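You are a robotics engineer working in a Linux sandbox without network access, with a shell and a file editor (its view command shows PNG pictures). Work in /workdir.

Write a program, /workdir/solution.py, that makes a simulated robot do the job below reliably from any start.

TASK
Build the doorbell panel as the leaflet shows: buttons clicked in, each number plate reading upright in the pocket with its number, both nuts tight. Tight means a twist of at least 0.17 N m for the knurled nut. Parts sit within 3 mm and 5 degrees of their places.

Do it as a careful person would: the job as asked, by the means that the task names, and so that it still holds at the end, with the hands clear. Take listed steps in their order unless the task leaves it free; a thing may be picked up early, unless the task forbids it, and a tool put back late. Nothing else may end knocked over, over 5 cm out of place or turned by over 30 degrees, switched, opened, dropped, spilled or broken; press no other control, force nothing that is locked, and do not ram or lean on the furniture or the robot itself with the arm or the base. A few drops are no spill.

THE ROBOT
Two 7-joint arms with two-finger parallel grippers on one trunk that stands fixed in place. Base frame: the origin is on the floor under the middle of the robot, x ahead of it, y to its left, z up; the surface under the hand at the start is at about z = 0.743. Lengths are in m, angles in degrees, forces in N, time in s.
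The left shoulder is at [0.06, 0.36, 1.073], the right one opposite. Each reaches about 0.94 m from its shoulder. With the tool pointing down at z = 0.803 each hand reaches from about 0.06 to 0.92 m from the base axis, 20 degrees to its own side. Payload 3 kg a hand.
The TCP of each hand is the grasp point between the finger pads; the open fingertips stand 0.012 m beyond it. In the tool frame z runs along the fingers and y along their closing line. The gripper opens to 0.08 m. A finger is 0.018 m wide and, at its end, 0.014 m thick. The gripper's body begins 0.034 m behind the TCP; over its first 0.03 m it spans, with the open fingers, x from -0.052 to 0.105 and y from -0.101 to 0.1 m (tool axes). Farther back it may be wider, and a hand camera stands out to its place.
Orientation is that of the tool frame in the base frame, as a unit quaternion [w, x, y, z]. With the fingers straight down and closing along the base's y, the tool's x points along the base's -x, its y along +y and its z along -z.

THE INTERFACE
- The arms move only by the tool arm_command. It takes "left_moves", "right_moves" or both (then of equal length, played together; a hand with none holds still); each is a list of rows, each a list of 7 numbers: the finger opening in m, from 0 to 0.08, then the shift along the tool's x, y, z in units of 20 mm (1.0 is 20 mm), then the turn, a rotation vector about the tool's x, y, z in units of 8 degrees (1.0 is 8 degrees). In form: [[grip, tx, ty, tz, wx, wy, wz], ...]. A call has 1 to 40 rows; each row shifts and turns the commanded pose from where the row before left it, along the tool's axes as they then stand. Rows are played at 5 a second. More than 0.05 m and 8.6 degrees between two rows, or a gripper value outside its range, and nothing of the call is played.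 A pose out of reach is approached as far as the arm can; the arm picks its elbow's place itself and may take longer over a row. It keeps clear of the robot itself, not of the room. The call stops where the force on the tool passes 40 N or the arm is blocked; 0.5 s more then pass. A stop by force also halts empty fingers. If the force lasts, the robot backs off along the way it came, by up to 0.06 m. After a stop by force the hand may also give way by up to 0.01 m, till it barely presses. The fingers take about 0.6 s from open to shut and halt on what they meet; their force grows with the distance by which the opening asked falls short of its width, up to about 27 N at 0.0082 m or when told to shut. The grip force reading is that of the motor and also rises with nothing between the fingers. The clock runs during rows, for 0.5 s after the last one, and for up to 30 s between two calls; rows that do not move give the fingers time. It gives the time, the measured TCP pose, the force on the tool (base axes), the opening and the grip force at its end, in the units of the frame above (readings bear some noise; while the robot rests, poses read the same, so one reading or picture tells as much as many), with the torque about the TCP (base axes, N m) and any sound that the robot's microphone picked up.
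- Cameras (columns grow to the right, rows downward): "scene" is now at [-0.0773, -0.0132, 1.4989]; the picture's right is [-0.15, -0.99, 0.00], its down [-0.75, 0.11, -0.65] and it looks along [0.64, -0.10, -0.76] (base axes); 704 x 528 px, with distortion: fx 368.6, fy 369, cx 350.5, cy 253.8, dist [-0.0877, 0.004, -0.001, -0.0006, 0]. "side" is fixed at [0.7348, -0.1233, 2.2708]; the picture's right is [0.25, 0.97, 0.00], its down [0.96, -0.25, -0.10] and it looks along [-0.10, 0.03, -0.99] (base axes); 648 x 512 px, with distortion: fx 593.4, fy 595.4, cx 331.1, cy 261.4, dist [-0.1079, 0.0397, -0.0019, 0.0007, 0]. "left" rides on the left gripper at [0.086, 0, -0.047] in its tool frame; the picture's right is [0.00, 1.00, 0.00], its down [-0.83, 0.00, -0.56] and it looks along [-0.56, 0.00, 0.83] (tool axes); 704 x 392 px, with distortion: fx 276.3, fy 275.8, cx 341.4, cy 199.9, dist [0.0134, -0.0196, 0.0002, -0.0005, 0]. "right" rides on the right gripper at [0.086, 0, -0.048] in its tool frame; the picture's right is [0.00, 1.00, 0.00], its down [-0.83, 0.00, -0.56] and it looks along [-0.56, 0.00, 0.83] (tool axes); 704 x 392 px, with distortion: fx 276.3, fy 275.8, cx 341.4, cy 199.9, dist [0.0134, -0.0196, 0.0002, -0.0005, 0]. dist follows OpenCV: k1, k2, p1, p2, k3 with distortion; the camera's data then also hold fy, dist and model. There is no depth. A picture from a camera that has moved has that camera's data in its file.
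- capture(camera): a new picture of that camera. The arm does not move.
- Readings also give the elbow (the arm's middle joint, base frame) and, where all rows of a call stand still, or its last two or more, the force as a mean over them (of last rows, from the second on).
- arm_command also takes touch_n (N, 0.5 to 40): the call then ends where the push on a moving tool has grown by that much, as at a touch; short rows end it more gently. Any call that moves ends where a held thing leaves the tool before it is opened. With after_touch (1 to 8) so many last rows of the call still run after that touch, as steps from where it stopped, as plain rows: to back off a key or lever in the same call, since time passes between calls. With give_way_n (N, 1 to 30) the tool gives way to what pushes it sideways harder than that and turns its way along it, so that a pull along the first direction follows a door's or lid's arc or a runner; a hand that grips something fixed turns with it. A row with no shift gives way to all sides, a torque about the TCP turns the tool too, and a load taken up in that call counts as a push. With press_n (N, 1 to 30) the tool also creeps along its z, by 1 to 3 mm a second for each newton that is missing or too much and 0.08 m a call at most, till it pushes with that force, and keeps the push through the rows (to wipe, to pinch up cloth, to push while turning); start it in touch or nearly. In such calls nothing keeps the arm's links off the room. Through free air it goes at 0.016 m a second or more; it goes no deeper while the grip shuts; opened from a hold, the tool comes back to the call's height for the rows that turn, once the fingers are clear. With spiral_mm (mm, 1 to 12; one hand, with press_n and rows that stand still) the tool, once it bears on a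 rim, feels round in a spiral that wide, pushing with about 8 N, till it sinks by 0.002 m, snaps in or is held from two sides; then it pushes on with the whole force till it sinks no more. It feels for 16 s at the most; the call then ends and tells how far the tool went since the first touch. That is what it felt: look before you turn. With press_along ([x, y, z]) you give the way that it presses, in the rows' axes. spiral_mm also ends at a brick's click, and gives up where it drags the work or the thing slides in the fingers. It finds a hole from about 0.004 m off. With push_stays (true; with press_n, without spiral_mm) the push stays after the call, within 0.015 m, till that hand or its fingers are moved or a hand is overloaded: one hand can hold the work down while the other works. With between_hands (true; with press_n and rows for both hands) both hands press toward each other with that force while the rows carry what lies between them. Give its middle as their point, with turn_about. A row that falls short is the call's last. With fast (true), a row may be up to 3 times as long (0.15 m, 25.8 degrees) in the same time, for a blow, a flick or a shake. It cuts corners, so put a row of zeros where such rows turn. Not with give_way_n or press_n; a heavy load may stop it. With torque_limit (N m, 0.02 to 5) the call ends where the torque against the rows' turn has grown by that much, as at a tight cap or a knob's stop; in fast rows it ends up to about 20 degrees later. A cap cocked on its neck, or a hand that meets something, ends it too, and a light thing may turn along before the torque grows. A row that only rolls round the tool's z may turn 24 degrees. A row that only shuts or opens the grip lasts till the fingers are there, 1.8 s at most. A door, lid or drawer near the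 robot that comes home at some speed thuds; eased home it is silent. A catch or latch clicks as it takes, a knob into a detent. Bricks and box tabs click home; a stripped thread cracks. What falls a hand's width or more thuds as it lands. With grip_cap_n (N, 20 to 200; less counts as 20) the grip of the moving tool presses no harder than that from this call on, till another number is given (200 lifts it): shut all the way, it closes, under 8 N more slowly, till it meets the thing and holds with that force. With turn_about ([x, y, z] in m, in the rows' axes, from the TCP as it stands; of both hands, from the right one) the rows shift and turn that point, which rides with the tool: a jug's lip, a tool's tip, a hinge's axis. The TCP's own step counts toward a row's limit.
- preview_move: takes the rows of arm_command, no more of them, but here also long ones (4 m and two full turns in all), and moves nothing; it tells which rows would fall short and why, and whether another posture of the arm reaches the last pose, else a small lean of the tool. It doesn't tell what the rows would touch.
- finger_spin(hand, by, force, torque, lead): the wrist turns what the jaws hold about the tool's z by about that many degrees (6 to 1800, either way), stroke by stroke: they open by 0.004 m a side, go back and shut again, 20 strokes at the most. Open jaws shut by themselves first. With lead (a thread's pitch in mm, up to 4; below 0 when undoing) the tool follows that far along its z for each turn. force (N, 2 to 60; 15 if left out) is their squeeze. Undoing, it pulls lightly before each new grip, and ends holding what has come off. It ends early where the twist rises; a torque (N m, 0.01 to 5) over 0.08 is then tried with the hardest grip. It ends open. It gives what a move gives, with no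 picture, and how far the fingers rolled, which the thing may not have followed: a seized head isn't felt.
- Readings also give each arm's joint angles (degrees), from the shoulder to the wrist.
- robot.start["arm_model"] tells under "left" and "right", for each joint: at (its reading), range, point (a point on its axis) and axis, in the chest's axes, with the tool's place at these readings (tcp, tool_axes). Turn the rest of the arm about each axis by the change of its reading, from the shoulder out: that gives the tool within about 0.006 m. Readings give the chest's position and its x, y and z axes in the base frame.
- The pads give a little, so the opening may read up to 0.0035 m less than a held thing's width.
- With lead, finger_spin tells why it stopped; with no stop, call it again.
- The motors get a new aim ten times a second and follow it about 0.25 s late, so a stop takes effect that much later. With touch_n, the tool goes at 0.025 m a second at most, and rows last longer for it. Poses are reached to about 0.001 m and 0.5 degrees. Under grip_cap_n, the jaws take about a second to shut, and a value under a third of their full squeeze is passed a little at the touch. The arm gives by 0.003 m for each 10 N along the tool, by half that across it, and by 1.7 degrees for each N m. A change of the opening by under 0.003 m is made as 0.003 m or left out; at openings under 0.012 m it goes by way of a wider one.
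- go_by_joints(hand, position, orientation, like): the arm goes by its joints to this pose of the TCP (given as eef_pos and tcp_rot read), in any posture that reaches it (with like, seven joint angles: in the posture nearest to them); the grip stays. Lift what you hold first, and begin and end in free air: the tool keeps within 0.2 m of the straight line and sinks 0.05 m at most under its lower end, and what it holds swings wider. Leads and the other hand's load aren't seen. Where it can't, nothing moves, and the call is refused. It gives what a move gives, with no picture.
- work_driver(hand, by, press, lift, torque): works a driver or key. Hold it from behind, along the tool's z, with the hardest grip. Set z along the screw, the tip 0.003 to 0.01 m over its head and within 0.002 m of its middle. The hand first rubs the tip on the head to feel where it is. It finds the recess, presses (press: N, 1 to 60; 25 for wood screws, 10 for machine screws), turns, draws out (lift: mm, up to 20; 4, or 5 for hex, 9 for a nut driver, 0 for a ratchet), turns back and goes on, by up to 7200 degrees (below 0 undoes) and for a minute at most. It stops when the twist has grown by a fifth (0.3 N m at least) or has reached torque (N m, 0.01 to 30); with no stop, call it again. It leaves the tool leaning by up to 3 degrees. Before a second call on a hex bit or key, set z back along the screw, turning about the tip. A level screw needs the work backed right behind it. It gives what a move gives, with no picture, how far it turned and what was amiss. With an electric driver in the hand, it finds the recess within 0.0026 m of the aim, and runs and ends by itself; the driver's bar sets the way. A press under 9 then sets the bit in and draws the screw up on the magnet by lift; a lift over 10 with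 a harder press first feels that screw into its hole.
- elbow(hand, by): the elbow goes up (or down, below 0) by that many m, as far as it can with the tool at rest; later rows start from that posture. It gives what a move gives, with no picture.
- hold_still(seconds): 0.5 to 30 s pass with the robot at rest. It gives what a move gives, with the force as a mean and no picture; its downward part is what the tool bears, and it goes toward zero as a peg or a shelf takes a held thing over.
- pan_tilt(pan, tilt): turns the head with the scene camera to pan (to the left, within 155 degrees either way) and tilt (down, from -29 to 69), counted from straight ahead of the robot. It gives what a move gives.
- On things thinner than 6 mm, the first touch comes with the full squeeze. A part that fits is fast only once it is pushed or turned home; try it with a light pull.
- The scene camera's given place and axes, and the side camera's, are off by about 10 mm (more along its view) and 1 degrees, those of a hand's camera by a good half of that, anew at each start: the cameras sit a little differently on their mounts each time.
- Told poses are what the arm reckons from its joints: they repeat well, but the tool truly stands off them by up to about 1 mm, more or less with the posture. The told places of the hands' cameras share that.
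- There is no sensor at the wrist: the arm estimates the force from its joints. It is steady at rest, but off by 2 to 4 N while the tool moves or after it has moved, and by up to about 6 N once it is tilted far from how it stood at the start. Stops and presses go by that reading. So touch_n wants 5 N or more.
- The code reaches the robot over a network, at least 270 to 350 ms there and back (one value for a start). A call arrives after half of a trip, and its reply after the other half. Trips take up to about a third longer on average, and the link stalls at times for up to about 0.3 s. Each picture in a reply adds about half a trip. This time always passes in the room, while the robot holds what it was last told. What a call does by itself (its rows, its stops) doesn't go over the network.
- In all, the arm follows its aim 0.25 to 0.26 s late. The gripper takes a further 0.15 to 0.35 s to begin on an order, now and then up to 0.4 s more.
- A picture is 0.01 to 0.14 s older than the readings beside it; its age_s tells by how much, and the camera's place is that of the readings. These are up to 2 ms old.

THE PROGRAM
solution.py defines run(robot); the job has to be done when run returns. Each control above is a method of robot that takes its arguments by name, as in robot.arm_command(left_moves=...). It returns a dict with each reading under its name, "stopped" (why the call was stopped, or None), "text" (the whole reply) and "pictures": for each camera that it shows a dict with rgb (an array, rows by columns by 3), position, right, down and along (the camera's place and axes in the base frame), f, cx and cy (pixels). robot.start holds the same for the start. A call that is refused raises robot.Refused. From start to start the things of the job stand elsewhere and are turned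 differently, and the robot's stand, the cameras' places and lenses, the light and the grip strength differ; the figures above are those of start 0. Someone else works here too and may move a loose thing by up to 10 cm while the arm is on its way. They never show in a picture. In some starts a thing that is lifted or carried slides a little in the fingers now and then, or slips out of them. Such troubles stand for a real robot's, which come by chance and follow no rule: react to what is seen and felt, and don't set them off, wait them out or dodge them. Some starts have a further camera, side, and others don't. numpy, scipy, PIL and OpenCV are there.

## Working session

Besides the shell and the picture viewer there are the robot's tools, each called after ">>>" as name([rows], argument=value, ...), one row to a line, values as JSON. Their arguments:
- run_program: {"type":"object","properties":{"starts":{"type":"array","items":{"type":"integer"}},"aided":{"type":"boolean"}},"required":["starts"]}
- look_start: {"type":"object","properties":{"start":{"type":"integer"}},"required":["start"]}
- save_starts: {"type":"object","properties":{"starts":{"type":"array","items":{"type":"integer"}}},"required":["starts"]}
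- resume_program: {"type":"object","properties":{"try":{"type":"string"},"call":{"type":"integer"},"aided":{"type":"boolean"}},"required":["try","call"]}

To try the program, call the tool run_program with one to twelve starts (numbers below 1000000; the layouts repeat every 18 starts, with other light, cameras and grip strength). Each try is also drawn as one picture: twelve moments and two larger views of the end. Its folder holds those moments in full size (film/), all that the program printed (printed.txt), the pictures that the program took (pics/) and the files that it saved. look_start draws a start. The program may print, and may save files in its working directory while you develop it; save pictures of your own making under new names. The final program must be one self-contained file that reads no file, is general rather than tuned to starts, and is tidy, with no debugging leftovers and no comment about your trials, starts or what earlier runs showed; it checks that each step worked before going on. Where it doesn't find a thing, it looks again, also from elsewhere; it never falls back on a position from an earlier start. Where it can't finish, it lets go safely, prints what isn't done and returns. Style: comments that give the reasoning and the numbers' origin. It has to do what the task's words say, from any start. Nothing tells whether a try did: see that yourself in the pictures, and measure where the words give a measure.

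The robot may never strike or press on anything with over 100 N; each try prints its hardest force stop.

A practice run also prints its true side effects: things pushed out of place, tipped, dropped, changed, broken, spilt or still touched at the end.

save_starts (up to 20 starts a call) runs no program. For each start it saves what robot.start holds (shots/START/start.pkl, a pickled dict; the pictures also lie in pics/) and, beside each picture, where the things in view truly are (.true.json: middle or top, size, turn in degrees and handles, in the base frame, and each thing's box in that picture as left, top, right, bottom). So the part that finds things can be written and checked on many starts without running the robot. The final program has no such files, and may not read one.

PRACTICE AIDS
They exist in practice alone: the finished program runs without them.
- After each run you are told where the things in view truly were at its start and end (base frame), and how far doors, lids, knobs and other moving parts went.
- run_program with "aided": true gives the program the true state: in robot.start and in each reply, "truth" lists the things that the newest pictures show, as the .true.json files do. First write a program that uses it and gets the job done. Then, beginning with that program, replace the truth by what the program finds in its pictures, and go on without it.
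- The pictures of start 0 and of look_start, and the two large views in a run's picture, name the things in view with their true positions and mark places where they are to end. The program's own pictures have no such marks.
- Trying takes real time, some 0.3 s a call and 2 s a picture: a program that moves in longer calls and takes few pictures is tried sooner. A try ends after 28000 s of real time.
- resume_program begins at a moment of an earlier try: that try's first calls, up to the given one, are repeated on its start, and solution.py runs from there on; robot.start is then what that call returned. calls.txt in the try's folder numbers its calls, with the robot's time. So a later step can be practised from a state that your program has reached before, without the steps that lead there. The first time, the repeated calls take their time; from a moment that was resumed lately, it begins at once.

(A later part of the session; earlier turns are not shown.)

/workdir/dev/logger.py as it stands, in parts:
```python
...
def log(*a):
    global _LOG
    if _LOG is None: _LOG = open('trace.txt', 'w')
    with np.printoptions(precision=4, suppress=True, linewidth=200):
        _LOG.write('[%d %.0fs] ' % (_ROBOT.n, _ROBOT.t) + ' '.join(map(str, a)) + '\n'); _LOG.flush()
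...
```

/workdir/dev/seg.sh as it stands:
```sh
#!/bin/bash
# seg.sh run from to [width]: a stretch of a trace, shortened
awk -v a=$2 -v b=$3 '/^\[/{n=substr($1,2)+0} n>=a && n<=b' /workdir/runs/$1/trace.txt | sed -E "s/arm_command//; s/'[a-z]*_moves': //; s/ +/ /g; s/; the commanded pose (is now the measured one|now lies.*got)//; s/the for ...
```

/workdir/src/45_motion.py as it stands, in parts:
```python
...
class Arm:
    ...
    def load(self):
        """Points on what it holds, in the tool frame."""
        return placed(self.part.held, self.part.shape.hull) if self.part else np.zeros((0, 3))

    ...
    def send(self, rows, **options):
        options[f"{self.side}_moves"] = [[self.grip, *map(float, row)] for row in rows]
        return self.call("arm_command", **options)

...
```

```bash
cd /workdir && python3 dev/report.py 037 | cut -c1-220; grep -B4 "slipped out" runs/037_start309/trace.txt | sed -E "s/arm_command//; s/'[a-z]*_moves': //; s/ +/ /g; s/q \[[^]]*\]//" | cut -c1-230
```

```text
037_start304 snaps 8  |0 F40@91 slip0.5 |2 F40@201 |9 P(0.3,0.6,-0.0) slip0.0 |17 P(-0.1,1.1,0.0) slip0.5 slip0.0 |18 spin1170 spin994 TW+9 ST+24 |19 spin1070 spin1060 TW+42 ST+73
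037_start309 snaps 8  |1 !button slipped out of fingers@111 |2 F40@180 |6 !button slipped out of fingers@283 |7 !button slipped out of fingers@342 !button has been moved@360 !button slipped out of fingers@377 !button sli
[109 227s] {1} [0.8416, 0.1144, 0.7767] F [0.1, -0.3, 1.3] gap 0.0148 31.0  | 
[110 228s] {4} [0.842, 0.114, 0.7955] F [0.4, -0.1, 1.0] gap 0.0148 31.4  | 
[110 228s] set down [ 0.02 -0.145 -0.0122] heading -40 tilt 4
[111 231s] {22} [0.7926, 0.0776, 0.8518] F [0.0, 1.3, 0.3] gap 0.0 23.0  | {'stopped in row 7 (left hand)': 'the held thing left the tool; the commanded pose is now the measured one'}
[111 231s] TROUBLE the button slipped out of the fingers
--
[281 607s] {1} [0.8756, 0.2816, 0.7679] F [-0.3, 0.7, 1.3] gap 0.0148 31.5  | 
[282 609s] {4} [0.8761, 0.2815, 0.7878] F [-1.0, 1.4, 0.5] gap 0.0148 30.9  | 
[282 609s] set down [ 0.02 -0.145 -0.0119] heading -40 tilt 3
[283 613s] {27} [0.7417, 0.1188, 0.8527] F [0.1, 2.1, -0.2] gap 0.0 24.4  | {'stopped in row 12 (left hand)': 'the held thing left the tool; the commanded pose is now the measured one'}
[283 613s] TROUBLE the button slipped out of the fingers
--
[340 744s] {1} [0.766, 0.3558, 0.7662] F [-1.8, 0.6, 1.9] gap 0.0144 31.2  | 
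[341 746s] {4} [0.7667, 0.3555, 0.7848] F [-0.4, 1.8, -1.0] gap 0.0144 31.0  | 
[341 746s] set down [ 0.02 -0.145 -0.0145] heading -40 tilt 90
[342 750s] {27} [0.6501, 0.1019, 0.8494] F [-0.8, 0.2, 0.7] gap 0.0 21.9  | {'stopped in row 15 (left hand)': 'the held thing left the tool; the commanded pose is now the measured one'}
[342 750s] TROUBLE the button slipped out of the fingers
--
[375 829s] {'touch_n': 8, 5} [0.66, 0.0542, 0.7783] F [0.9, -0.7, -0.5] gap 0.03 0.0  | 
[375 829s] at grasp [0.4475 0.2354 0.8986] 8
[376 830s] {1} [0.66, 0.0542, 0.7782] F [1.0, -0.5, -0.6] gap 0.0144 31.2  | 
[377 832s] {4} [0.6596, 0.055, 0.7976] F [0.9, 0.4, -2.8] gap 0.0 23.0  | {'stopped in row 4 (right hand)': 'the held thing left the tool; the commanded pose is now the measured one'}
[377 832s] TROUBLE the button slipped out of the fingers
--
[397 878s] {1} [0.656, 0.0594, 0.7751] F [-0.1, 0.9, 0.6] gap 0.0148 30.4  | 
[398 879s] {4} [0.6566, 0.0589, 0.7948] F [1.1, 0.2, -2.0] gap 0.0148 30.8  | 
[398 879s] set down [ 0.02 -0.17 -0.0133] heading 0 tilt 20
[399 883s] {27} [0.5855, -0.032, 0.8506] F [0.4, 1.3, 0.2] gap 0.0 23.9  | {'stopped in row 15 (left hand)': 'the held thing left the tool; the commanded pose is now the measured one'}
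[399 883s] TROUBLE the button slipped out of the fingers
--
[458 1020s] {1} [0.7834, 0.4154, 0.7674] F [-0.4, 0.4, 1.9] gap 0.0148 31.0  | 
[459 1022s] {4} [0.7833, 0.4157, 0.7868] F [0.3, 0.6, 1.2] gap 0.0148 31.2  | 
[459 1022s] set down [ 0.02 -0.145 -0.0121] heading -40 tilt 3
[460 1026s] {29} [0.6335, 0.0808, 0.8521] F [1.2, 1.6, 1.7] gap 0.0 23.3  | {'stopped in row 18 (left hand)': 'the held thing left the tool; the commanded pose is now the measured one'}
[460 1026s] TROUBLE the button slipped out of the fingers
--
[571 1281s] {1} [0.5247, -0.1074, 0.7794] F [-1.0, 0.3, 1.2] gap 0.0433 30.9  | 
[572 1283s] {4} [0.5247, -0.1076, 0.7985] F [-1.1, -0.6, -1.0] gap 0.0433 31.4  | 
[572 1283s] set down [ 0.02 -0.145 -0.0093] heading -140 tilt 0
[573 1288s] {18} [0.5507, -0.112, 0.7941] F [-0.5, 0.2, -0.1] gap 0.0333 0.2  | {'stopped in row 18 (left hand)': 'the held thing left the tool; the commanded pose is now the measured one'}
[573 1288s] TROUBLE the plate 1 slipped out of the fingers
--
[609 1363s] at grasp [ 0.5966 -0.0114 0.3252] 8
[610 1365s] {1} [0.7566, -0.3269, 0.7789] F [-0.6, -0.1, 1.7] gap 0.017 30.6  | 
[611 1366s] {4} [0.7573, -0.3258, 0.7978] F [0.0, 0.6, -2.0] gap 0.017 30.9  | 
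[612 1368s] {15} [0.7426, -0.255, 0.8547] F [1.1, -0.6, -1.2] gap 0.0 24.2  | {'stopped in row 7 (right hand)': 'the held thing left the tool; the commanded pose is now the measured one'}
[612 1368s] TROUBLE the plate 2 slipped out of the fingers
--
[869 2073s] {'touch_n': 8, 5} [0.5306, -0.0845, 0.7762] F [-1.4, -1.7, 1.3] gap 0.0389 0.0  | 
[869 2073s] at grasp [ 0.4377 -0.2885 0.7172] 8
[870 2075s] {1} [0.5306, -0.0845, 0.776] F [-1.4, -1.8, 0.6] gap 0.0241 31.0  | 
[871 2076s] {4} [0.5313, -0.0838, 0.7954] F [-0.9, -0.9, -0.8] gap 0.0 24.1  | {'stopped in row 4 (left hand)': 'the held thing left the tool; the commanded pose is now the measured one'}
[871 2076s] TROUBLE the nut slipped out of the fingers
```

```bash
cd /workdir && python3 - <<'E'
import pickle
f=open('runs/037_start304/log.pkl','rb'); n=0; last=None
while True:
    try: name,k,o=pickle.load(f)
    except EOFError: break
    if isinstance(o,dict) and o.get('stops so far')!=last and 'stops so far' in o: last=o['stops so far']; print(n,name,{a:b for a,b in k.items() if not a.endswith('moves')},last,'|',o['stopped'])
    n+=1
E
ls runs/036_start309/pics | head -5; cat runs/036_start309/pics/$(ls runs/036_start309/pics | grep json | sed -n 50p); grep -n -B3 -A2 "40 N\|passed" runs/037_start30[49]/trace.txt | sed -E "s/arm_command//; s/'[a-z]*_moves': //; s/ +/ /g; s/q \[[^]]*\]//" | cut -c1-260 | head -40
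```

```text
91 arm_command {'touch_n': 8} 1, the hardest at 40 N | stopped in row 4 (right hand): the force on the tool passed its limit at 40 N (the readings are from after the stop); the commanded pose is now the measured one
201 arm_command {'touch_n': 32} 2, the hardest at 51 N | stopped in row 6 (right hand): the force on the tool passed its limit at 51 N (the readings are from after the stop); the commanded pose is now the measured one
000_left.json
000_left.png
000_right.json
000_right.png
000_scene.json
{"position": [0.545, -0.0441, 0.9015], "right": [0.6332, 0.6952, -0.3402], "down": [0.7577, -0.467, 0.4559], "along": [0.158, -0.5464, -0.8225], "f": 276.3, "cx": 341.4, "cy": 199.9, "fy": 275.8, "dist": [0.0134, -0.0196, 0.0002, -0.0005, 0], "model": "radial", "age_s": 0.044}runs/037_start304/trace.txt-84-[89 176s] {4} [0.532, -0.1423, 0.792] F [-1.4, 0.3, -1.1] gap 0.0448 39.3  | 
runs/037_start304/trace.txt-85-[89 176s] set down [ 0.02 -0.145 -0.0145] heading -20 tilt 0
runs/037_start304/trace.txt-86-[90 180s] {16} [0.5294, 0.0678, 0.7871] F [-1.8, -0.9, -1.2] gap 0.0446 40.0  | 
runs/037_start304/trace.txt:87:[91 182s] {'touch_n': 8, 4} [0.529, 0.0678, 0.7721] F [-0.6, -1.1, -0.4] gap 0.0448 39.6  | {'stopped in row 4 (right hand)': 'the force on the tool passed its limit at 40 N (the readings are from after the stop); the commanded p
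runs/037_start304/trace.txt-88-[93 184s] {1} [0.529, 0.0677, 0.7721] F [-0.7, -1.3, -0.2] gap 0.0589 0.0  | 
runs/037_start304/trace.txt-89-[94 186s] {5} [0.5287, 0.0676, 0.8023] F [-0.2, -0.8, -1.8] gap 0.0589 0.1  | 
--
runs/037_start304/trace.txt-210-[199 409s] top 15 [-0.7821 0.9379 -0.1894] None
runs/037_start304/trace.txt-211-[200 412s] {'touch_n': 24, 7} [0.6856, 0.147, 0.8124] F [-10.9, -7.7, 27.9] gap 0.0 31.1  | 
runs/037_start304/trace.txt-212-[200 412s] top 24 [-0.9179 1.2253 -0.5399] None
runs/037_start304/trace.txt:213:[201 413s] {'touch_n': 32, 8} [0.6861, 0.147, 0.8134] F [-1.1, -1.9, 1.7] gap 0.0034 5.6  | {'heard': 'snap', 'stopped in row 6 (right hand)': 'the force on the tool passed its limit at 51 N (the readings are from after the stop
runs/037_start304/trace.txt-214-[201 413s] top 32 [-0.9245 1.7828 0.4201] snap
runs/037_start304/trace.txt-215-[202 415s] {4} [0.6859, 0.1469, 0.8305] F [-1.9, -2.3, -0.8] gap 0.0 0.1  | 
--
runs/037_start309/trace.txt-190-[178 376s] top 15 [0.6176 0.8724 1.7304] None
runs/037_start309/trace.txt-191-[179 378s] {'touch_n': 24, 8} [0.7214, -0.0663, 0.8144] F [-3.4, 2.2, 20.6] gap 0.0 24.5  | 
runs/037_start309/trace.txt-192-[179 378s] top 24 [1.3403 2.0329 0.6465] None
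runs/037_start309/trace.txt:193:[180 381s] {'touch_n': 32, 9} [0.7219, -0.0662, 0.8143] F [-3.4, 1.8, 6.0] gap 0.0 24.2  | {'heard': 'snap', 'stopped in row 9 (left hand)': 'the force on the tool passed its limit at 42 N (the readings are from after the stop);
runs/037_start309/trace.txt-194-[180 381s] top 32 [1.2163 2.6142 0.5302] snap
runs/037_start309/trace.txt-195-[181 382s] {4} [0.7215, -0.0661, 0.8323] F [-1.0, 0.2, 0.0] gap 0.0 0.1  | 
```

```bash
cd /workdir && grep -A1 "'touch_n': \(15\|24\|32\)," runs/037_start309/trace.txt | grep -v "^--" | sed -E "s/arm_command//; s/'[a-z]*_moves': //; s/ +/ /g; s/q \[[^]]*\]//; s/the force on the tool//; s/; the commanded.*//" | cut -c1-190 | head -70
```

```text
[151 327s] {'touch_n': 15, 6} [0.7537, -0.0678, 0.8152] F [-4.0, 1.7, 12.9] gap 0.0 24.5  | 
[151 327s] top 15 [ 0.274 0.4642 -0.1592] None
[152 329s] {'touch_n': 24, 7} [0.7535, -0.0681, 0.8141] F [-12.9, 7.6, 30.0] gap 0.0 24.3  | {'heard': 'snap'}
[152 329s] top 24 [ 0.6344 0.3657 -1.2997] snap
[178 376s] {'touch_n': 15, 7} [0.7204, -0.0655, 0.8155] F [-1.4, 1.2, 3.2] gap 0.0 23.9  | {'stopped in row 7 (left hand)': " changed by as much as was asked
[178 376s] top 15 [0.6176 0.8724 1.7304] None
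[179 378s] {'touch_n': 24, 8} [0.7214, -0.0663, 0.8144] F [-3.4, 2.2, 20.6] gap 0.0 24.5  | 
[179 378s] top 24 [1.3403 2.0329 0.6465] None
[180 381s] {'touch_n': 32, 9} [0.7219, -0.0662, 0.8143] F [-3.4, 1.8, 6.0] gap 0.0 24.2  | {'heard': 'snap', 'stopped in row 9 (left hand)': ' passed its limit at 42 N (the readings are from
[180 381s] top 32 [1.2163 2.6142 0.5302] snap
[201 426s] {'touch_n': 15, 7} [0.6846, -0.0612, 0.8154] F [-0.9, 0.5, 1.8] gap 0.0 24.0  | {'stopped in row 7 (left hand)': " changed by as much as was asked
[201 426s] top 15 [0.5469 0.8982 1.6342] None
[202 428s] {'touch_n': 24, 8} [0.6851, -0.0617, 0.8138] F [-5.0, 3.6, 20.4] gap 0.0 24.0  | {'heard': 'snap'}
[202 428s] top 24 [0.9907 1.4761 0.0173] snap
[222 471s] {'touch_n': 15, 7} [0.6493, -0.0578, 0.8142] F [-0.3, 0.6, 1.3] gap 0.0 24.4  | {'heard': 'snap', 'stopped in row 7 (left hand)': " changed by as much as was asked
[222 471s] top 15 [1.2524 1.3949 0.4496] snap
[261 558s] {'touch_n': 15, 6} [0.7445, -0.1612, 0.8137] F [0.2, 0.7, 0.6] gap 0.0 23.9  | {'heard': 'snap', 'stopped in row 6 (right hand)': " changed by as much as was asked
[261 558s] top 15 [-0.5785 0.7605 0.054 ] snap
[323 703s] {'touch_n': 15, 6} [0.7075, -0.1565, 0.8152] F [-3.2, 3.5, 13.0] gap 0.0 24.1  | 
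[323 703s] top 15 [ 0.7582 0.8522 -0.1363] None
[324 706s] {'touch_n': 24, 7} [0.7071, -0.1562, 0.814] F [-7.2, 7.1, 25.7] gap 0.0 23.8  | {'heard': 'snap'}
[324 706s] top 24 [ 0.5162 0.4659 -1.36 ] snap
[447 990s] {'touch_n': 15, 7} [0.6742, -0.1543, 0.8147] F [-3.0, 2.8, 15.4] gap 0.0 24.4  | 
[447 990s] top 15 [1.2016 1.3648 0.9647] None
[448 992s] {'touch_n': 24, 8} [0.6739, -0.1536, 0.8136] F [-6.9, 6.5, 31.7] gap 0.0 24.3  | {'heard': 'snap'}
[448 992s] top 24 [ 0.5795 1.0512 -0.192 ] snap
[504 1126s] {'touch_n': 15, 7} [0.638, -0.1497, 0.8154] F [0.2, 1.3, 2.9] gap 0.0 24.1  | {'stopped in row 7 (left hand)': " changed by as much as was asked
[504 1126s] top 15 [0.7954 0.8334 1.663 ] None
[505 1129s] {'touch_n': 24, 8} [0.639, -0.1504, 0.8137] F [-2.7, 4.2, 19.5] gap 0.0 23.5  | {'heard': 'snap'}
[505 1129s] top 24 [ 1.4131 1.9734 -0.0494] snap
```

```bash
cd /workdir && python3 - <<'E'
import json,glob,os,numpy as np
L=[l.split() for l in open('runs/036_start309/calls.txt')]
pics=sorted(glob.glob('runs/036_start309/pics/*.json'))
pics=[p for p in pics if not os.path.basename(p).startswith('000')]
print(len(pics), sum(l[3]=='capture' for l in L), [os.path.basename(p) for p in pics[:4]])
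k=0; t0=0; line=''
for l in L:
    t=float(l[1])
    if l[3]=='capture':
        j=json.load(open(pics[k])); side=os.path.basename(pics[k]).split('_')[1][0]; k+=1
        if len(line.split())>3: print(line)
        elif line: pass
        line='%s#%d %s[%.2f %.2f %.2f]: '%(l[0],k,side,*j['position']); line=line.replace(' ','_')+' '
    else: line+={'arm_command':'','go_by_joints':'j','finger_spin':'SPIN'}[l[3]]+'%.1f '%(t-t0)
    t0=t
print(line)
E
```

```text
193 193 ['007_right.json', '009_right.json', '012_right.json', '014_right.json']
j5.0 j2.0 2.4 2.9 
88#41_r[0.48_-0.51_0.84]:_ 2.6 2.1 1.7 6.3 1.7 2.7 1.6 1.7 1.8 1.5 2.4 1.7 8.0 4.1 
107#44_l[0.75_0.14_0.84]:_ 2.6 1.5 1.6 5.5 1.8 1.5 1.8 5.1 
120#47_l[0.49_-0.04_0.84]:_ 2.7 1.6 1.7 3.7 1.6 3.0 1.5 1.6 1.5 1.4 2.5 2.0 2.3 1.7 1.7 2.9 
137#48_l[0.68_0.18_0.90]:_ 1.5 j1.5 j1.6 2.5 
144#50_l[0.66_0.23_0.85]:_ 2.6 1.4 1.7 3.7 j1.6 j1.5 1.5 1.6 2.8 1.4 1.7 1.3 1.4 2.1 2.4 2.4 2.7 1.7 5.1 
164#51_l[0.74_0.18_0.90]:_ 3.9 j1.3 2.1 
170#53_l[0.74_0.24_0.85]:_ 2.6 1.5 1.7 2.9 3.4 4.1 
205#65_l[0.71_0.15_0.90]:_ 3.5 j1.5 1.4 
211#67_l[0.69_0.18_0.85]:_ 2.6 1.4 1.7 3.8 1.7 3.0 1.5 1.6 1.5 1.5 2.2 2.4 2.5 1.7 1.6 3.0 
232#70_l[0.76_0.22_0.85]:_ 2.6 1.2 1.7 4.4 1.7 2.8 1.8 1.9 1.4 1.5 2.2 2.3 1.7 1.4 9.0 
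248#71_l[0.73_0.21_0.90]:_ 1.6 j1.5 j1.4 3.5 
255#73_l[0.72_0.25_0.85]:_ 2.6 1.7 1.6 5.9 1.9 1.4 1.9 1.7 j1.8 3.4 4.3 
271#76_r[0.48_-0.16_0.85]:_ 2.6 1.5 1.6 3.6 1.7 3.1 1.4 1.7 1.5 1.5 2.1 2.0 1.7 1.5 7.6 4.0 
288#77_l[0.79_0.27_0.88]:_ 1.6 j1.4 j1.5 3.3 
297#80_l[0.81_0.23_0.88]:_ 5.3 j1.5 j1.5 1.9 
302#81_l[0.77_0.29_0.82]:_ 2.7 1.5 1.5 1.6 2.5 3.1 
317#86_l[0.69_0.36_0.89]:_ 1.6 j1.2 2.7 
326#89_l[0.78_0.44_0.84]:_ 2.6 1.4 1.7 6.5 1.9 1.5 1.8 4.2 
344#94_l[0.56_-0.12_0.89]:_ 2.6 1.5 1.6 1.8 j1.5 j1.5 9.0 1.9 1.5 1.9 6.2 
360#97_l[0.45_-0.04_0.84]:_ 2.6 1.5 1.6 3.5 1.7 2.8 1.9 1.8 1.5 1.4 2.5 2.0 2.2 1.7 1.6 5.2 
377#98_l[0.80_0.25_0.89]:_ j1.7 j1.5 3.1 
383#100_l[0.87_0.33_0.91]:_ 6.3 j1.7 j1.6 2.0 
388#101_l[0.85_0.19_0.91]:_ 3.7 j2.4 j1.6 9.0 1.5 
394#102_l[0.96_0.25_0.88]:_ 2.5 1.3 1.6 7.3 j1.5 j1.3 2.5 1.8 1.5 1.9 6.0 
414#107_l[0.41_-0.15_0.80]:_ 2.6 1.4 1.7 1.8 j1.6 j1.5 4.0 1.9 1.4 1.9 8.8 3.1 
431#110_r[0.43_-0.24_0.85]:_ 2.6 1.5 1.7 3.5 1.6 2.8 1.5 1.7 1.4 1.5 2.1 2.1 2.5 1.7 1.6 7.5 j1.5 4.3 
454#113_l[0.76_0.32_0.82]:_ 2.6 1.5 1.6 6.9 1.9 1.4 1.9 5.6 
467#116_l[0.49_-0.05_0.85]:_ 2.6 1.4 1.7 2.9 1.6 2.9 1.4 1.7 1.5 1.5 2.3 1.9 2.5 2.4 1.7 1.6 4.1 3.6 
496#122_r[0.69_-0.61_0.89]:_ 6.2 j1.7 j1.7 1.7 
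501#123_r[0.74_-0.45_0.83]:_ 2.6 1.7 1.7 7.5 j1.5 j1.6 j1.6 1.9 1.8 1.5 1.9 6.3 
522#128_r[0.56_-0.12_0.89]:_ 2.6 2.0 1.6 4.8 1.8 1.5 1.9 6.9 3.9 
536#131_l[0.49_-0.03_0.85]:_ 2.6 1.9 1.7 3.5 1.8 1.3 1.9 4.0 3.4 
548#133_r[0.52_-0.11_0.92]:_ 6.8 j1.7 j1.8 1.7 
553#134_r[0.61_-0.05_0.85]:_ 2.6 1.5 1.7 5.5 1.6 2.9 1.7 1.7 1.5 1.5 2.3 1.6 5.1 
571#137_r[0.79_-0.41_0.85]:_ 2.6 1.3 1.7 3.9 1.7 3.0 2.3 1.6 1.6 1.4 2.4 1.6 4.4 
587#139_r[0.49_-0.33_0.91]:_ 4.9 j1.5 j1.6 j1.8 1.7 
593#140_r[0.55_-0.26_0.85]:_ 2.6 1.5 1.7 6.9 1.6 2.8 1.7 1.7 1.5 1.4 2.4 1.6 5.4 
611#143_r[0.62_-0.51_0.85]:_ 2.7 1.4 1.7 4.7 1.7 2.9 1.4 1.7 1.3 1.4 2.3 1.6 5.2 
629#146_r[0.56_-0.53_0.85]:_ 2.6 1.4 1.7 5.7 1.6 3.0 1.7 1.6 1.5 1.4 2.4 1.7 10.4 
651#151_r[0.61_-0.47_0.87]:_ 2.6 1.5 1.6 5.9 1.9 1.5 1.9 4.3 
664#154_r[0.49_-0.05_0.85]:_ 2.6 1.4 1.7 3.5 1.6 3.0 1.5 1.6 1.5 1.4 2.3 1.6 4.7 
680#156_r[0.56_-0.33_0.91]:_ 5.9 j1.7 j1.8 1.7 
685#157_r[0.67_-0.37_0.85]:_ 2.6 1.5 1.7 4.1 1.8 2.9 1.5 1.6 1.5 1.4 2.2 1.6 7.9 
703#160_r[0.59_-0.42_0.85]:_ 2.6 1.4 1.7 3.6 1.7 3.0 1.4 1.7 1.4 1.5 2.2 1.6 5.2 
722#163_l[0.57_0.15_0.98]:_ j1.7 j1.5 2.4 
728#165_l[0.54_0.19_0.86]:_ 2.7 1.4 1.7 2.9 1.9 1.3 1.8 2.7 
741#168_l[0.48_0.20_0.84]:_ 2.6 1.5 1.6 4.5 
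746#169_l[0.60_-0.12_0.89]:_ 2.1 2.7 1.7 
750#170_l[0.60_-0.12_0.87]:_ 1.7 2.8 16.5 4.0 4.1 4.0 5.0 2.7 1.9 1.2 1.9 3.4 
765#172_l[0.61_-0.12_0.94]:_ 4.1 4.1 3.1 2.1 2.3 1.7 1.7 1.9 2.8 2.1 2.2 1.6 1.7 1.8 3.1 2.1 2.2 2.2 1.6 1.9 3.0 2.2 2.3 2.2 1.7 2.5 3.0 2.1 2.2 2.4 1.7 1.9 2.8 2.2 2.2 2.2 1.6 1.9 3.0 2.2 2.3 2.1 1.7 1.8 3.0 2.1 2.5 2.4 1.7 1.7 3.8 2.8 
822#175_l[0.49_0.20_0.84]:_ 2.5 1.5 1.6 4.5 
827#176_l[0.60_-0.12_0.89]:_ 1.9 3.6 1.8 
831#177_l[0.60_-0.12_0.88]:_ 1.8 3.7 4.1 2.6 1.9 1.4 1.5 2.4 1.7 2.7 
851#182_r[0.41_-0.40_0.85]:_ 2.6 1.4 1.7 5.3 1.6 3.3 1.4 2.9 1.5 1.9 SPIN64.0 6.0 1.5 1.5 1.4 2.3 1.9 1.5 2.1 SPIN64.0 5.9 1.4 1.5 1.5 2.6 1.9 1.5 2.1 1.4 4.9 1.3 1.2 1.3 1.7 12.2 
895#187_r[0.47_-0.61_0.82]:_ 2.7 1.4 1.7 5.9 2.0 1.3 1.9 9.2 3.8 
909#190_l[0.47_-0.02_0.85]:_ 2.6 1.5 1.6 3.1 1.8 1.5 1.9 4.7 3.4 
923#193_r[0.47_-0.15_0.86]:_ 2.6 1.4 1.8 3.4 1.8 3.2 1.4 2.8 1.4 1.9 SPIN64.6 5.9 1.4 1.5 1.4 2.0 1.9 1.5 2.0 SPIN65.7 6.1 1.4 1.5 1.4 2.6 1.9 1.5 2.1 1.6 3.6 1.2 1.3 1.7 3.4 
```

```bash
cd /workdir && python3 - <<'E'
import glob,os,cv2,numpy as np
pics=[p for p in sorted(glob.glob('runs/036_start309/pics/*.png')) if not os.path.basename(p).startswith('000')]
ims=[]
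for k in (162,165,168,169,170,171,172,176,177):
    im=cv2.imread(pics[k-1]); cv2.putText(im,str(k),(5,20),0,0.7,(0,255,255),2); ims.append(im)
ims.append(ims[0]*0)
cv2.imwrite('tmp/a.png',np.vstack([np.hstack(ims[i:i+2]) for i in range(0,10,2)]))
E
dev/seg.sh 037_start309 745 830 200 | grep -A45 "STEP 17"
```

```text
[762 1705s] === STEP 17 face plate
[763 1709s] {17} [0.7366, -0.139, 0.9537] F [1.2, -0.2, -1.1] gap 0.0799 0.0  | 
[765 1712s] {4} [0.7344, -0.138, 0.8886] F [0.3, -0.1, -1.9] gap 0.0799 0.1  | 
[766 1712s] PANEL [0.4231 0.9849 0.1508 0. 0.0003 0.0307]
[767 1717s] {13} [0.3895, -0.4486, 1.0222] F [0.9, -0.2, -1.0] gap 0.0799 0.1  | 
[768 1720s] {10} [0.6434, 0.1497, 0.9107] F [-1.8, 0.1, 0.6] gap 0.0795 0.0  | 
[770 1722s] go_by_joints {'left'} [0.6439, 0.15, 0.9113] F [-0.6, -0.3, 0.1] gap 0.0795 0.1  | 
[771 1724s] go_by_joints {'left'} [0.6439, 0.15, 0.9108] F [-0.5, -0.2, 0.4] gap 0.0795 0.0  | 
[772 1726s] {8} [0.6711, 0.2515, 0.9124] F [0.1, -0.6, -0.8] gap 0.0795 0.0  | 
[773 1726s] inspect face plate 2 [-307.2 -105.2 -17.5] tilt 0 q 0.95 [(1.87, 0), (1.3, 0), (1.2, 0), (1.81, 0)]
[773 1726s] PLAN face plate left ('stage', 0, 8, np.float64(0.028))
[774 1732s] {9} [0.6201, 0.1828, 0.8094] F [-0.4, -0.3, 0.5] gap 0.0278 0.1  | 
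[775 1732s] last look edge 0.95 colour 0.85
[776 1735s] {'touch_n': 8, 5} [0.6246, 0.1833, 0.7831] F [-0.2, 0.3, -0.2] gap 0.0278 0.0  | 
[776 1735s] at grasp [-0.2105 0.1051 0.6714] 8
[777 1736s] {1} [0.6244, 0.1831, 0.7831] F [-0.8, -0.4, -0.3] gap 0.0129 30.5  | 
[778 1738s] {4} [0.625, 0.1831, 0.8019] F [-0.2, -0.1, -3.1] gap 0.0129 31.0  | 
[778 1738s] set down [-0.28 -0.145 -0.0033] heading 0 tilt 2
[779 1741s] {10} [0.5844, 0.1869, 0.8007] F [-0.6, 0.6, -1.9] gap 0.0129 30.8  | 
[780 1743s] {'touch_n': 8, 4} [0.5852, 0.1867, 0.7855] F [-0.6, 1.5, -0.8] gap 0.0129 31.6  | 
[782 1745s] {1} [0.5854, 0.1866, 0.7858] F [-0.3, 1.3, 0.9] gap 0.0266 0.0  | 
[783 1746s] {5} [0.5846, 0.1865, 0.8151] F [0.2, 1.4, -0.6] gap 0.0266 0.1  | 
[784 1749s] {9} [0.6029, 0.1546, 0.914] F [0.2, -0.5, -0.6] gap 0.0795 0.1  | 
[786 1752s] {8} [0.6318, 0.2546, 0.9149] F [-0.2, 0.4, -0.3] gap 0.0795 0.0  | 
[787 1752s] inspect face plate 2 [-305.9 -145.4 -17.5] tilt 0 q 0.95 [(1.88, 0), (1.3, 0), (1.2, 0), (1.82, 0)]
[787 1752s] PLAN face plate left ('direct', 0, 12, np.float64(0.028))
[788 1758s] {9} [0.578, 0.1873, 0.8123] F [0.8, 0.5, 0.5] gap 0.0274 0.1  | 
[789 1758s] last look edge 0.94 colour 0.83
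[790 1761s] {'touch_n': 8, 5} [0.5839, 0.1866, 0.7859] F [-0.4, 1.4, 0.4] gap 0.0274 0.0  | 
[790 1761s] at grasp [0.0073 0.1287 0.4873] 8
[791 1762s] {1} [0.5839, 0.1866, 0.7859] F [-0.5, 1.6, 0.4] gap 0.0129 30.9  | 
[792 1764s] {4} [0.5834, 0.1862, 0.8053] F [-0.4, 0.1, -2.3] gap 0.0129 30.7  | 
[793 1768s] {18} [0.6939, -0.1354, 0.8583] F [-0.2, 0.1, -1.9] gap 0.0129 30.5  | 
[794 1768s] SLIP -0.5 [-0.3464 0.1543 0.2615 -0.1084 -0.0893 -0.0121]
[795 1771s] {4} [0.6942, -0.1348, 0.8465] F [0.0, 0.8, -1.7] gap 0.0129 30.7  | 
[796 1775s] {'touch_n': 10, 16} [0.6938, -0.1343, 0.8162] F [-2.9, 1.0, 5.9] gap 0.0129 30.7  | 
[796 1775s] inserted face plate short 0.9 [-0.3675 -0.0254]
[797 1777s] {1} [0.694, -0.1343, 0.8163] F [-0.8, -0.6, 1.2] gap 0.0178 0.1  | 
[798 1778s] {5} [0.6928, -0.1346, 0.8317] F [-0.4, 0.8, -0.5] gap 0.0178 0.0  | 
[799 1780s] {1} [0.6929, -0.1346, 0.8319] F [-0.5, 0.9, -0.4] gap 0.0 24.1  | 
[800 1781s] {3} [0.6922, -0.1345, 0.8355] F [-0.5, 0.5, 0.0] gap 0.0 24.0  | 
[801 1784s] {'touch_n': 6, 8} [0.6921, -0.1347, 0.8268] F [-0.3, 0.0, 0.8] gap 0.0 24.2  | {'stopped in row 8': "touch"}
[801 1784s] top 6 [0.2229 0.3811 0.4481] None
[802 1786s] {4} [0.6921, -0.1345, 0.8467] F [0.1, 0.4, -0.5] gap 0.0 24.1  | 
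[802 1786s] === STEP 18 nut
[803 1790s] {16} [0.3941, 0.301, 1.0217] F [0.3, 0.0, -0.4] gap 0.0 23.6  | 
```

View /workdir/tmp/a.png

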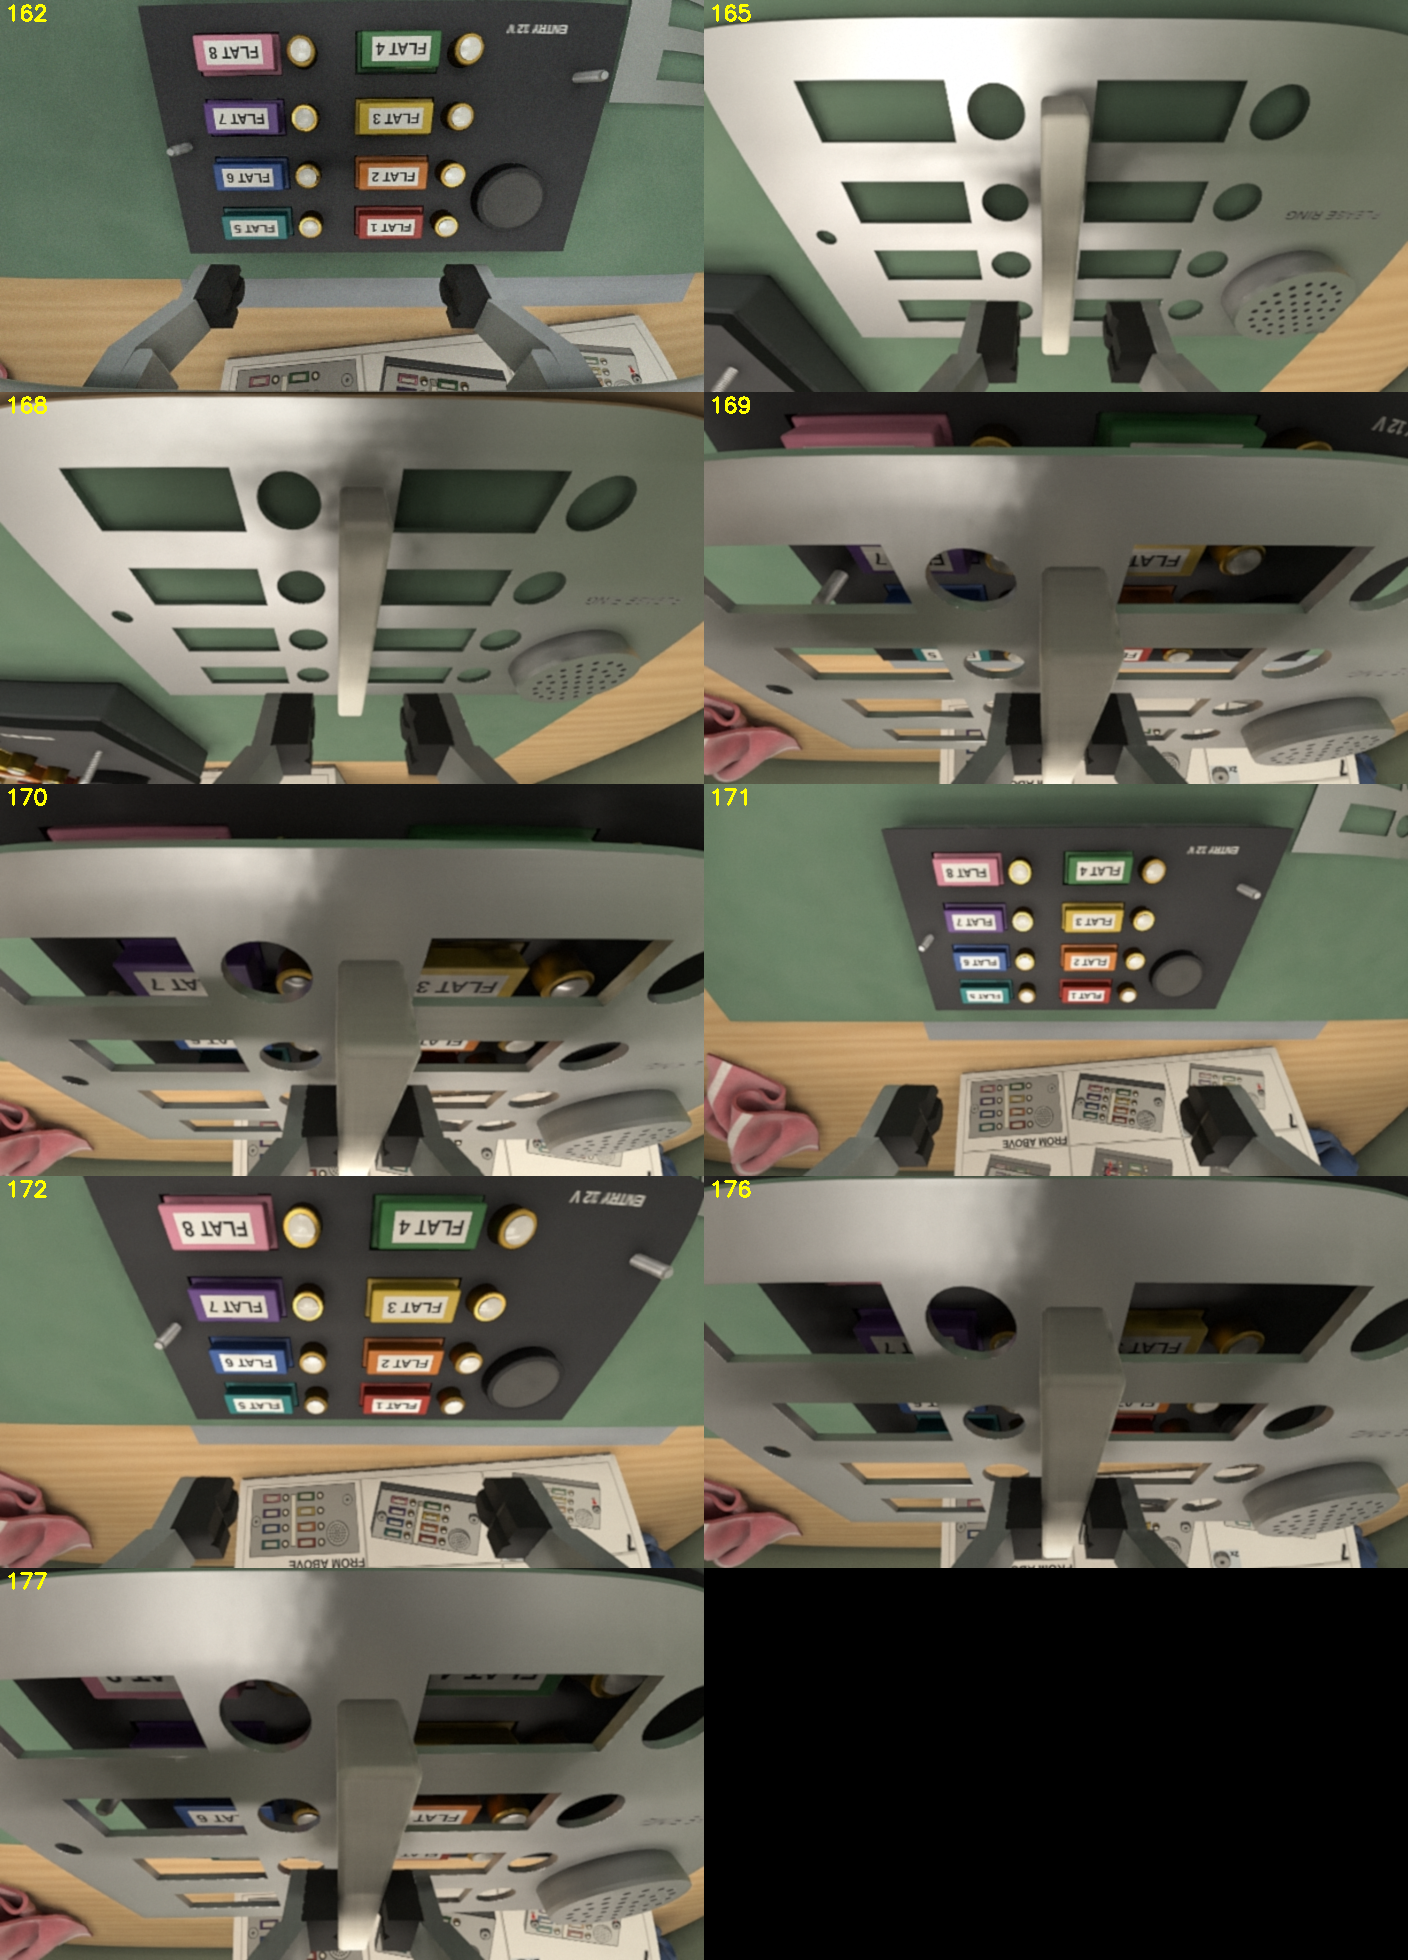

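```bash
cd /workdir && for f in runs/03[2-7]_*/trace.txt runs/029_*/trace.txt; do echo "$(basename $(dirname $f)) $(sed -n '/STEP 17/,/STEP 18/p' $f | grep -E "PLAN face|inserted|spiral|TROUBLE|pop|SLIP" | grep -v arm_command | sed -E "s/^\[[0-9]+ [0-9]+s\] //; s/face plate//; s/np.float64\([0-9.]*\)//; s/SLIP ([-0-9.]+) .*/S\1/; s/\[.*\]//; s/PLAN//; s/inserted/in/; s/short//; s/direct/d/" | tr '\n' ' ' | tr -s ' ' | cut -c1-200)"; done
```

```text
032_start200  left ('d', 0, 0, ) S-0.5 in 0.6 
032_start203  left ('d', 0, 0, ) S-0.5 in 0.2 
032_start208 
032_start209  left ('d', 0, 0, ) S0.0 in 0.8 
032_start212  left ('d', 0, 0, ) S0.0 in 0.4 
032_start213  left ('d', 0, 0, ) S0.5 in 0.7 
032_start214  left ('d', 0, 0, ) S0.0 in 0.7 
032_start215  left ('d', 0, 0, ) S-0.5 in 5.8 S2.0 in 7.2 spiral 0 0.4 
032_start216  left ('d', -5, 0, ) S0.0 in 0.6 
032_start217  left ('d', 0, 0, ) S-0.5 in -0.7 
033_start218  left ('d', 0, 0, ) S0.5 in 1.0 
033_start219  right ('d', 0, 0, ) S0.0 in 0.9 
033_start220  left ('d', 0, 0, ) S0.5 in 0.7 
033_start221  left ('d', 0, 0, ) S0.0 in 1.0 
033_start222  left ('d', 0, 0, ) S0.5 in 6.7 S0.0 in 0.5 
033_start223  left ('d', 0, 0, ) S0.5 in 0.6 
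033_start224  left ('d', 0, 0, ) S0.0 in 0.6 
033_start225  left ('d', 0, 0, ) S0.0 in 0.5 
034_start208  left ('d', 0, 0, ) S0.0 in 0.8 
034_start220  left ('d', 0, 0, ) S0.0 in 0.7 
034_start226  left ('d', 0, 0, ) S0.0 in 0.9 
034_start227  left ('d', 0, 0, ) S0.0 in 0.7 
034_start228  left ('d', 0, 0, ) S0.0 in 0.4 
034_start229  left ('d', 0, 0, ) S-0.5 in 7.8 S2.0 in 5.8 spiral 0 0.2 
034_start231  left ('d', 0, 0, ) S0.0 in 0.3 
034_start234  left ('d', -5, 0, ) S-0.5 in 10.7 S0.0 in 0.8 
034_start235  left ('d', 0, 0, ) S0.0 in 0.7 
034_start237  left ('stage', 0, 0, ) left ('d', 0, 12, ) S-0.5 in 0.7 
034_start239  left ('d', 0, 0, ) S0.0 in 0.6 
034_start243  left ('d', 0, 0, ) S0.0 in 0.7 
035_start230  left ('d', 0, 0, ) S0.0 in 7.7 S1.0 in 0.7 
035_start232  left ('d', 0, 0, ) TROUBLE the was let go left ('d', 0, 2, ) S0.0 in 1.1 
035_start233  left ('d', 0, 0, ) S0.0 in 0.6 
035_start236  left ('d', 0, 0, ) S-0.5 in 0.9 
035_start238  left ('stage', 0, 20, ) left ('d', 0, 0, ) S6.0 in 1.4 
035_start240  left ('d', 0, 0, ) S0.0 in 0.8 
035_start241  left ('d', 0, 0, ) S0.0 in 0.7 
035_start242  left ('d', 0, 0, ) S0.0 in 0.6 
035_start245  left ('d', 0, 0, ) TROUBLE the was let go TROUBLE the isn't where it was 
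035_start67  right ('d', 0, 0, ) S0.5 in 0.9 
037_start304  left ('d', 0, 0, ) S0.5 in 9.9 S0.0 in 0.8 
037_start309  left ('stage', 0, 8, ) left ('d', 0, 12, ) S-0.5 in 0.9 
029_start200  left ('d', 0, 0, ) S-0.5 in 0.4 
029_start201  right ('d', 0, 0, ) S0.0 in 8.2 S2.0 in 0.8 
029_start202  left ('d', 0, 0, ) S0.5 in 0.9 
029_start203  left ('d', 0, 0, ) S0.0 in 10.0 S0.0 in 1.1 
029_start204  left ('d', 0, 0, ) S-0.5 in 14.4 S0.0 in 10.7 spiral 0 0.7 
029_start205  left ('d', 0, 0, ) S0.5 in 10.8 S0.5 in 10.8 spiral 0 10.5 spiral 0 7.2 spiral 0 6.8 spiral 0 6.8 TROUBLE the doesn't go into its place left ('d', 0, 0, ) S0.5 in 0.9 
029_start206  left ('d', 0, 0, ) S-0.5 in 9.5 S0.0 in 7.1 spiral 0 -0.1 
029_start207  left ('d', 0, 0, ) S-0.5 in 10.7 S0.5 in 11.1 spiral 0 10.4 spiral 0 10.4 spiral 0 10.3 spiral 0 10.3 TROUBLE the doesn't go into its place left ('d', 0, 0, ) S0.0 in 0.4 
029_start208  left ('d', 0, 0, ) S0.0 in 10.8 S0.0 in 10.8 spiral 0 8.7 spiral 0 7.8 spiral 0 7.3 spiral 0 0.6 
029_start209 
029_start210  left ('d', 0, 0, ) S-0.5 in 10.4 S0.0 in 9.3 spiral 0 0.4 
029_start211  left ('d', 0, 0, ) S4.0 in 0.7 
```

```bash
cd /workdir && grep -oh "'heard': '[^']*'" runs/0[23]*/trace.txt | sort | uniq -c; grep -l "leant" runs/*/trace.txt; df -h /workdir | tail -1; du -sh runs
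```

```text
      2 'heard': 'pop'
    710 'heard': 'snap'
/dev/vda        252G   17G   65G  21% /
15G	runs
```

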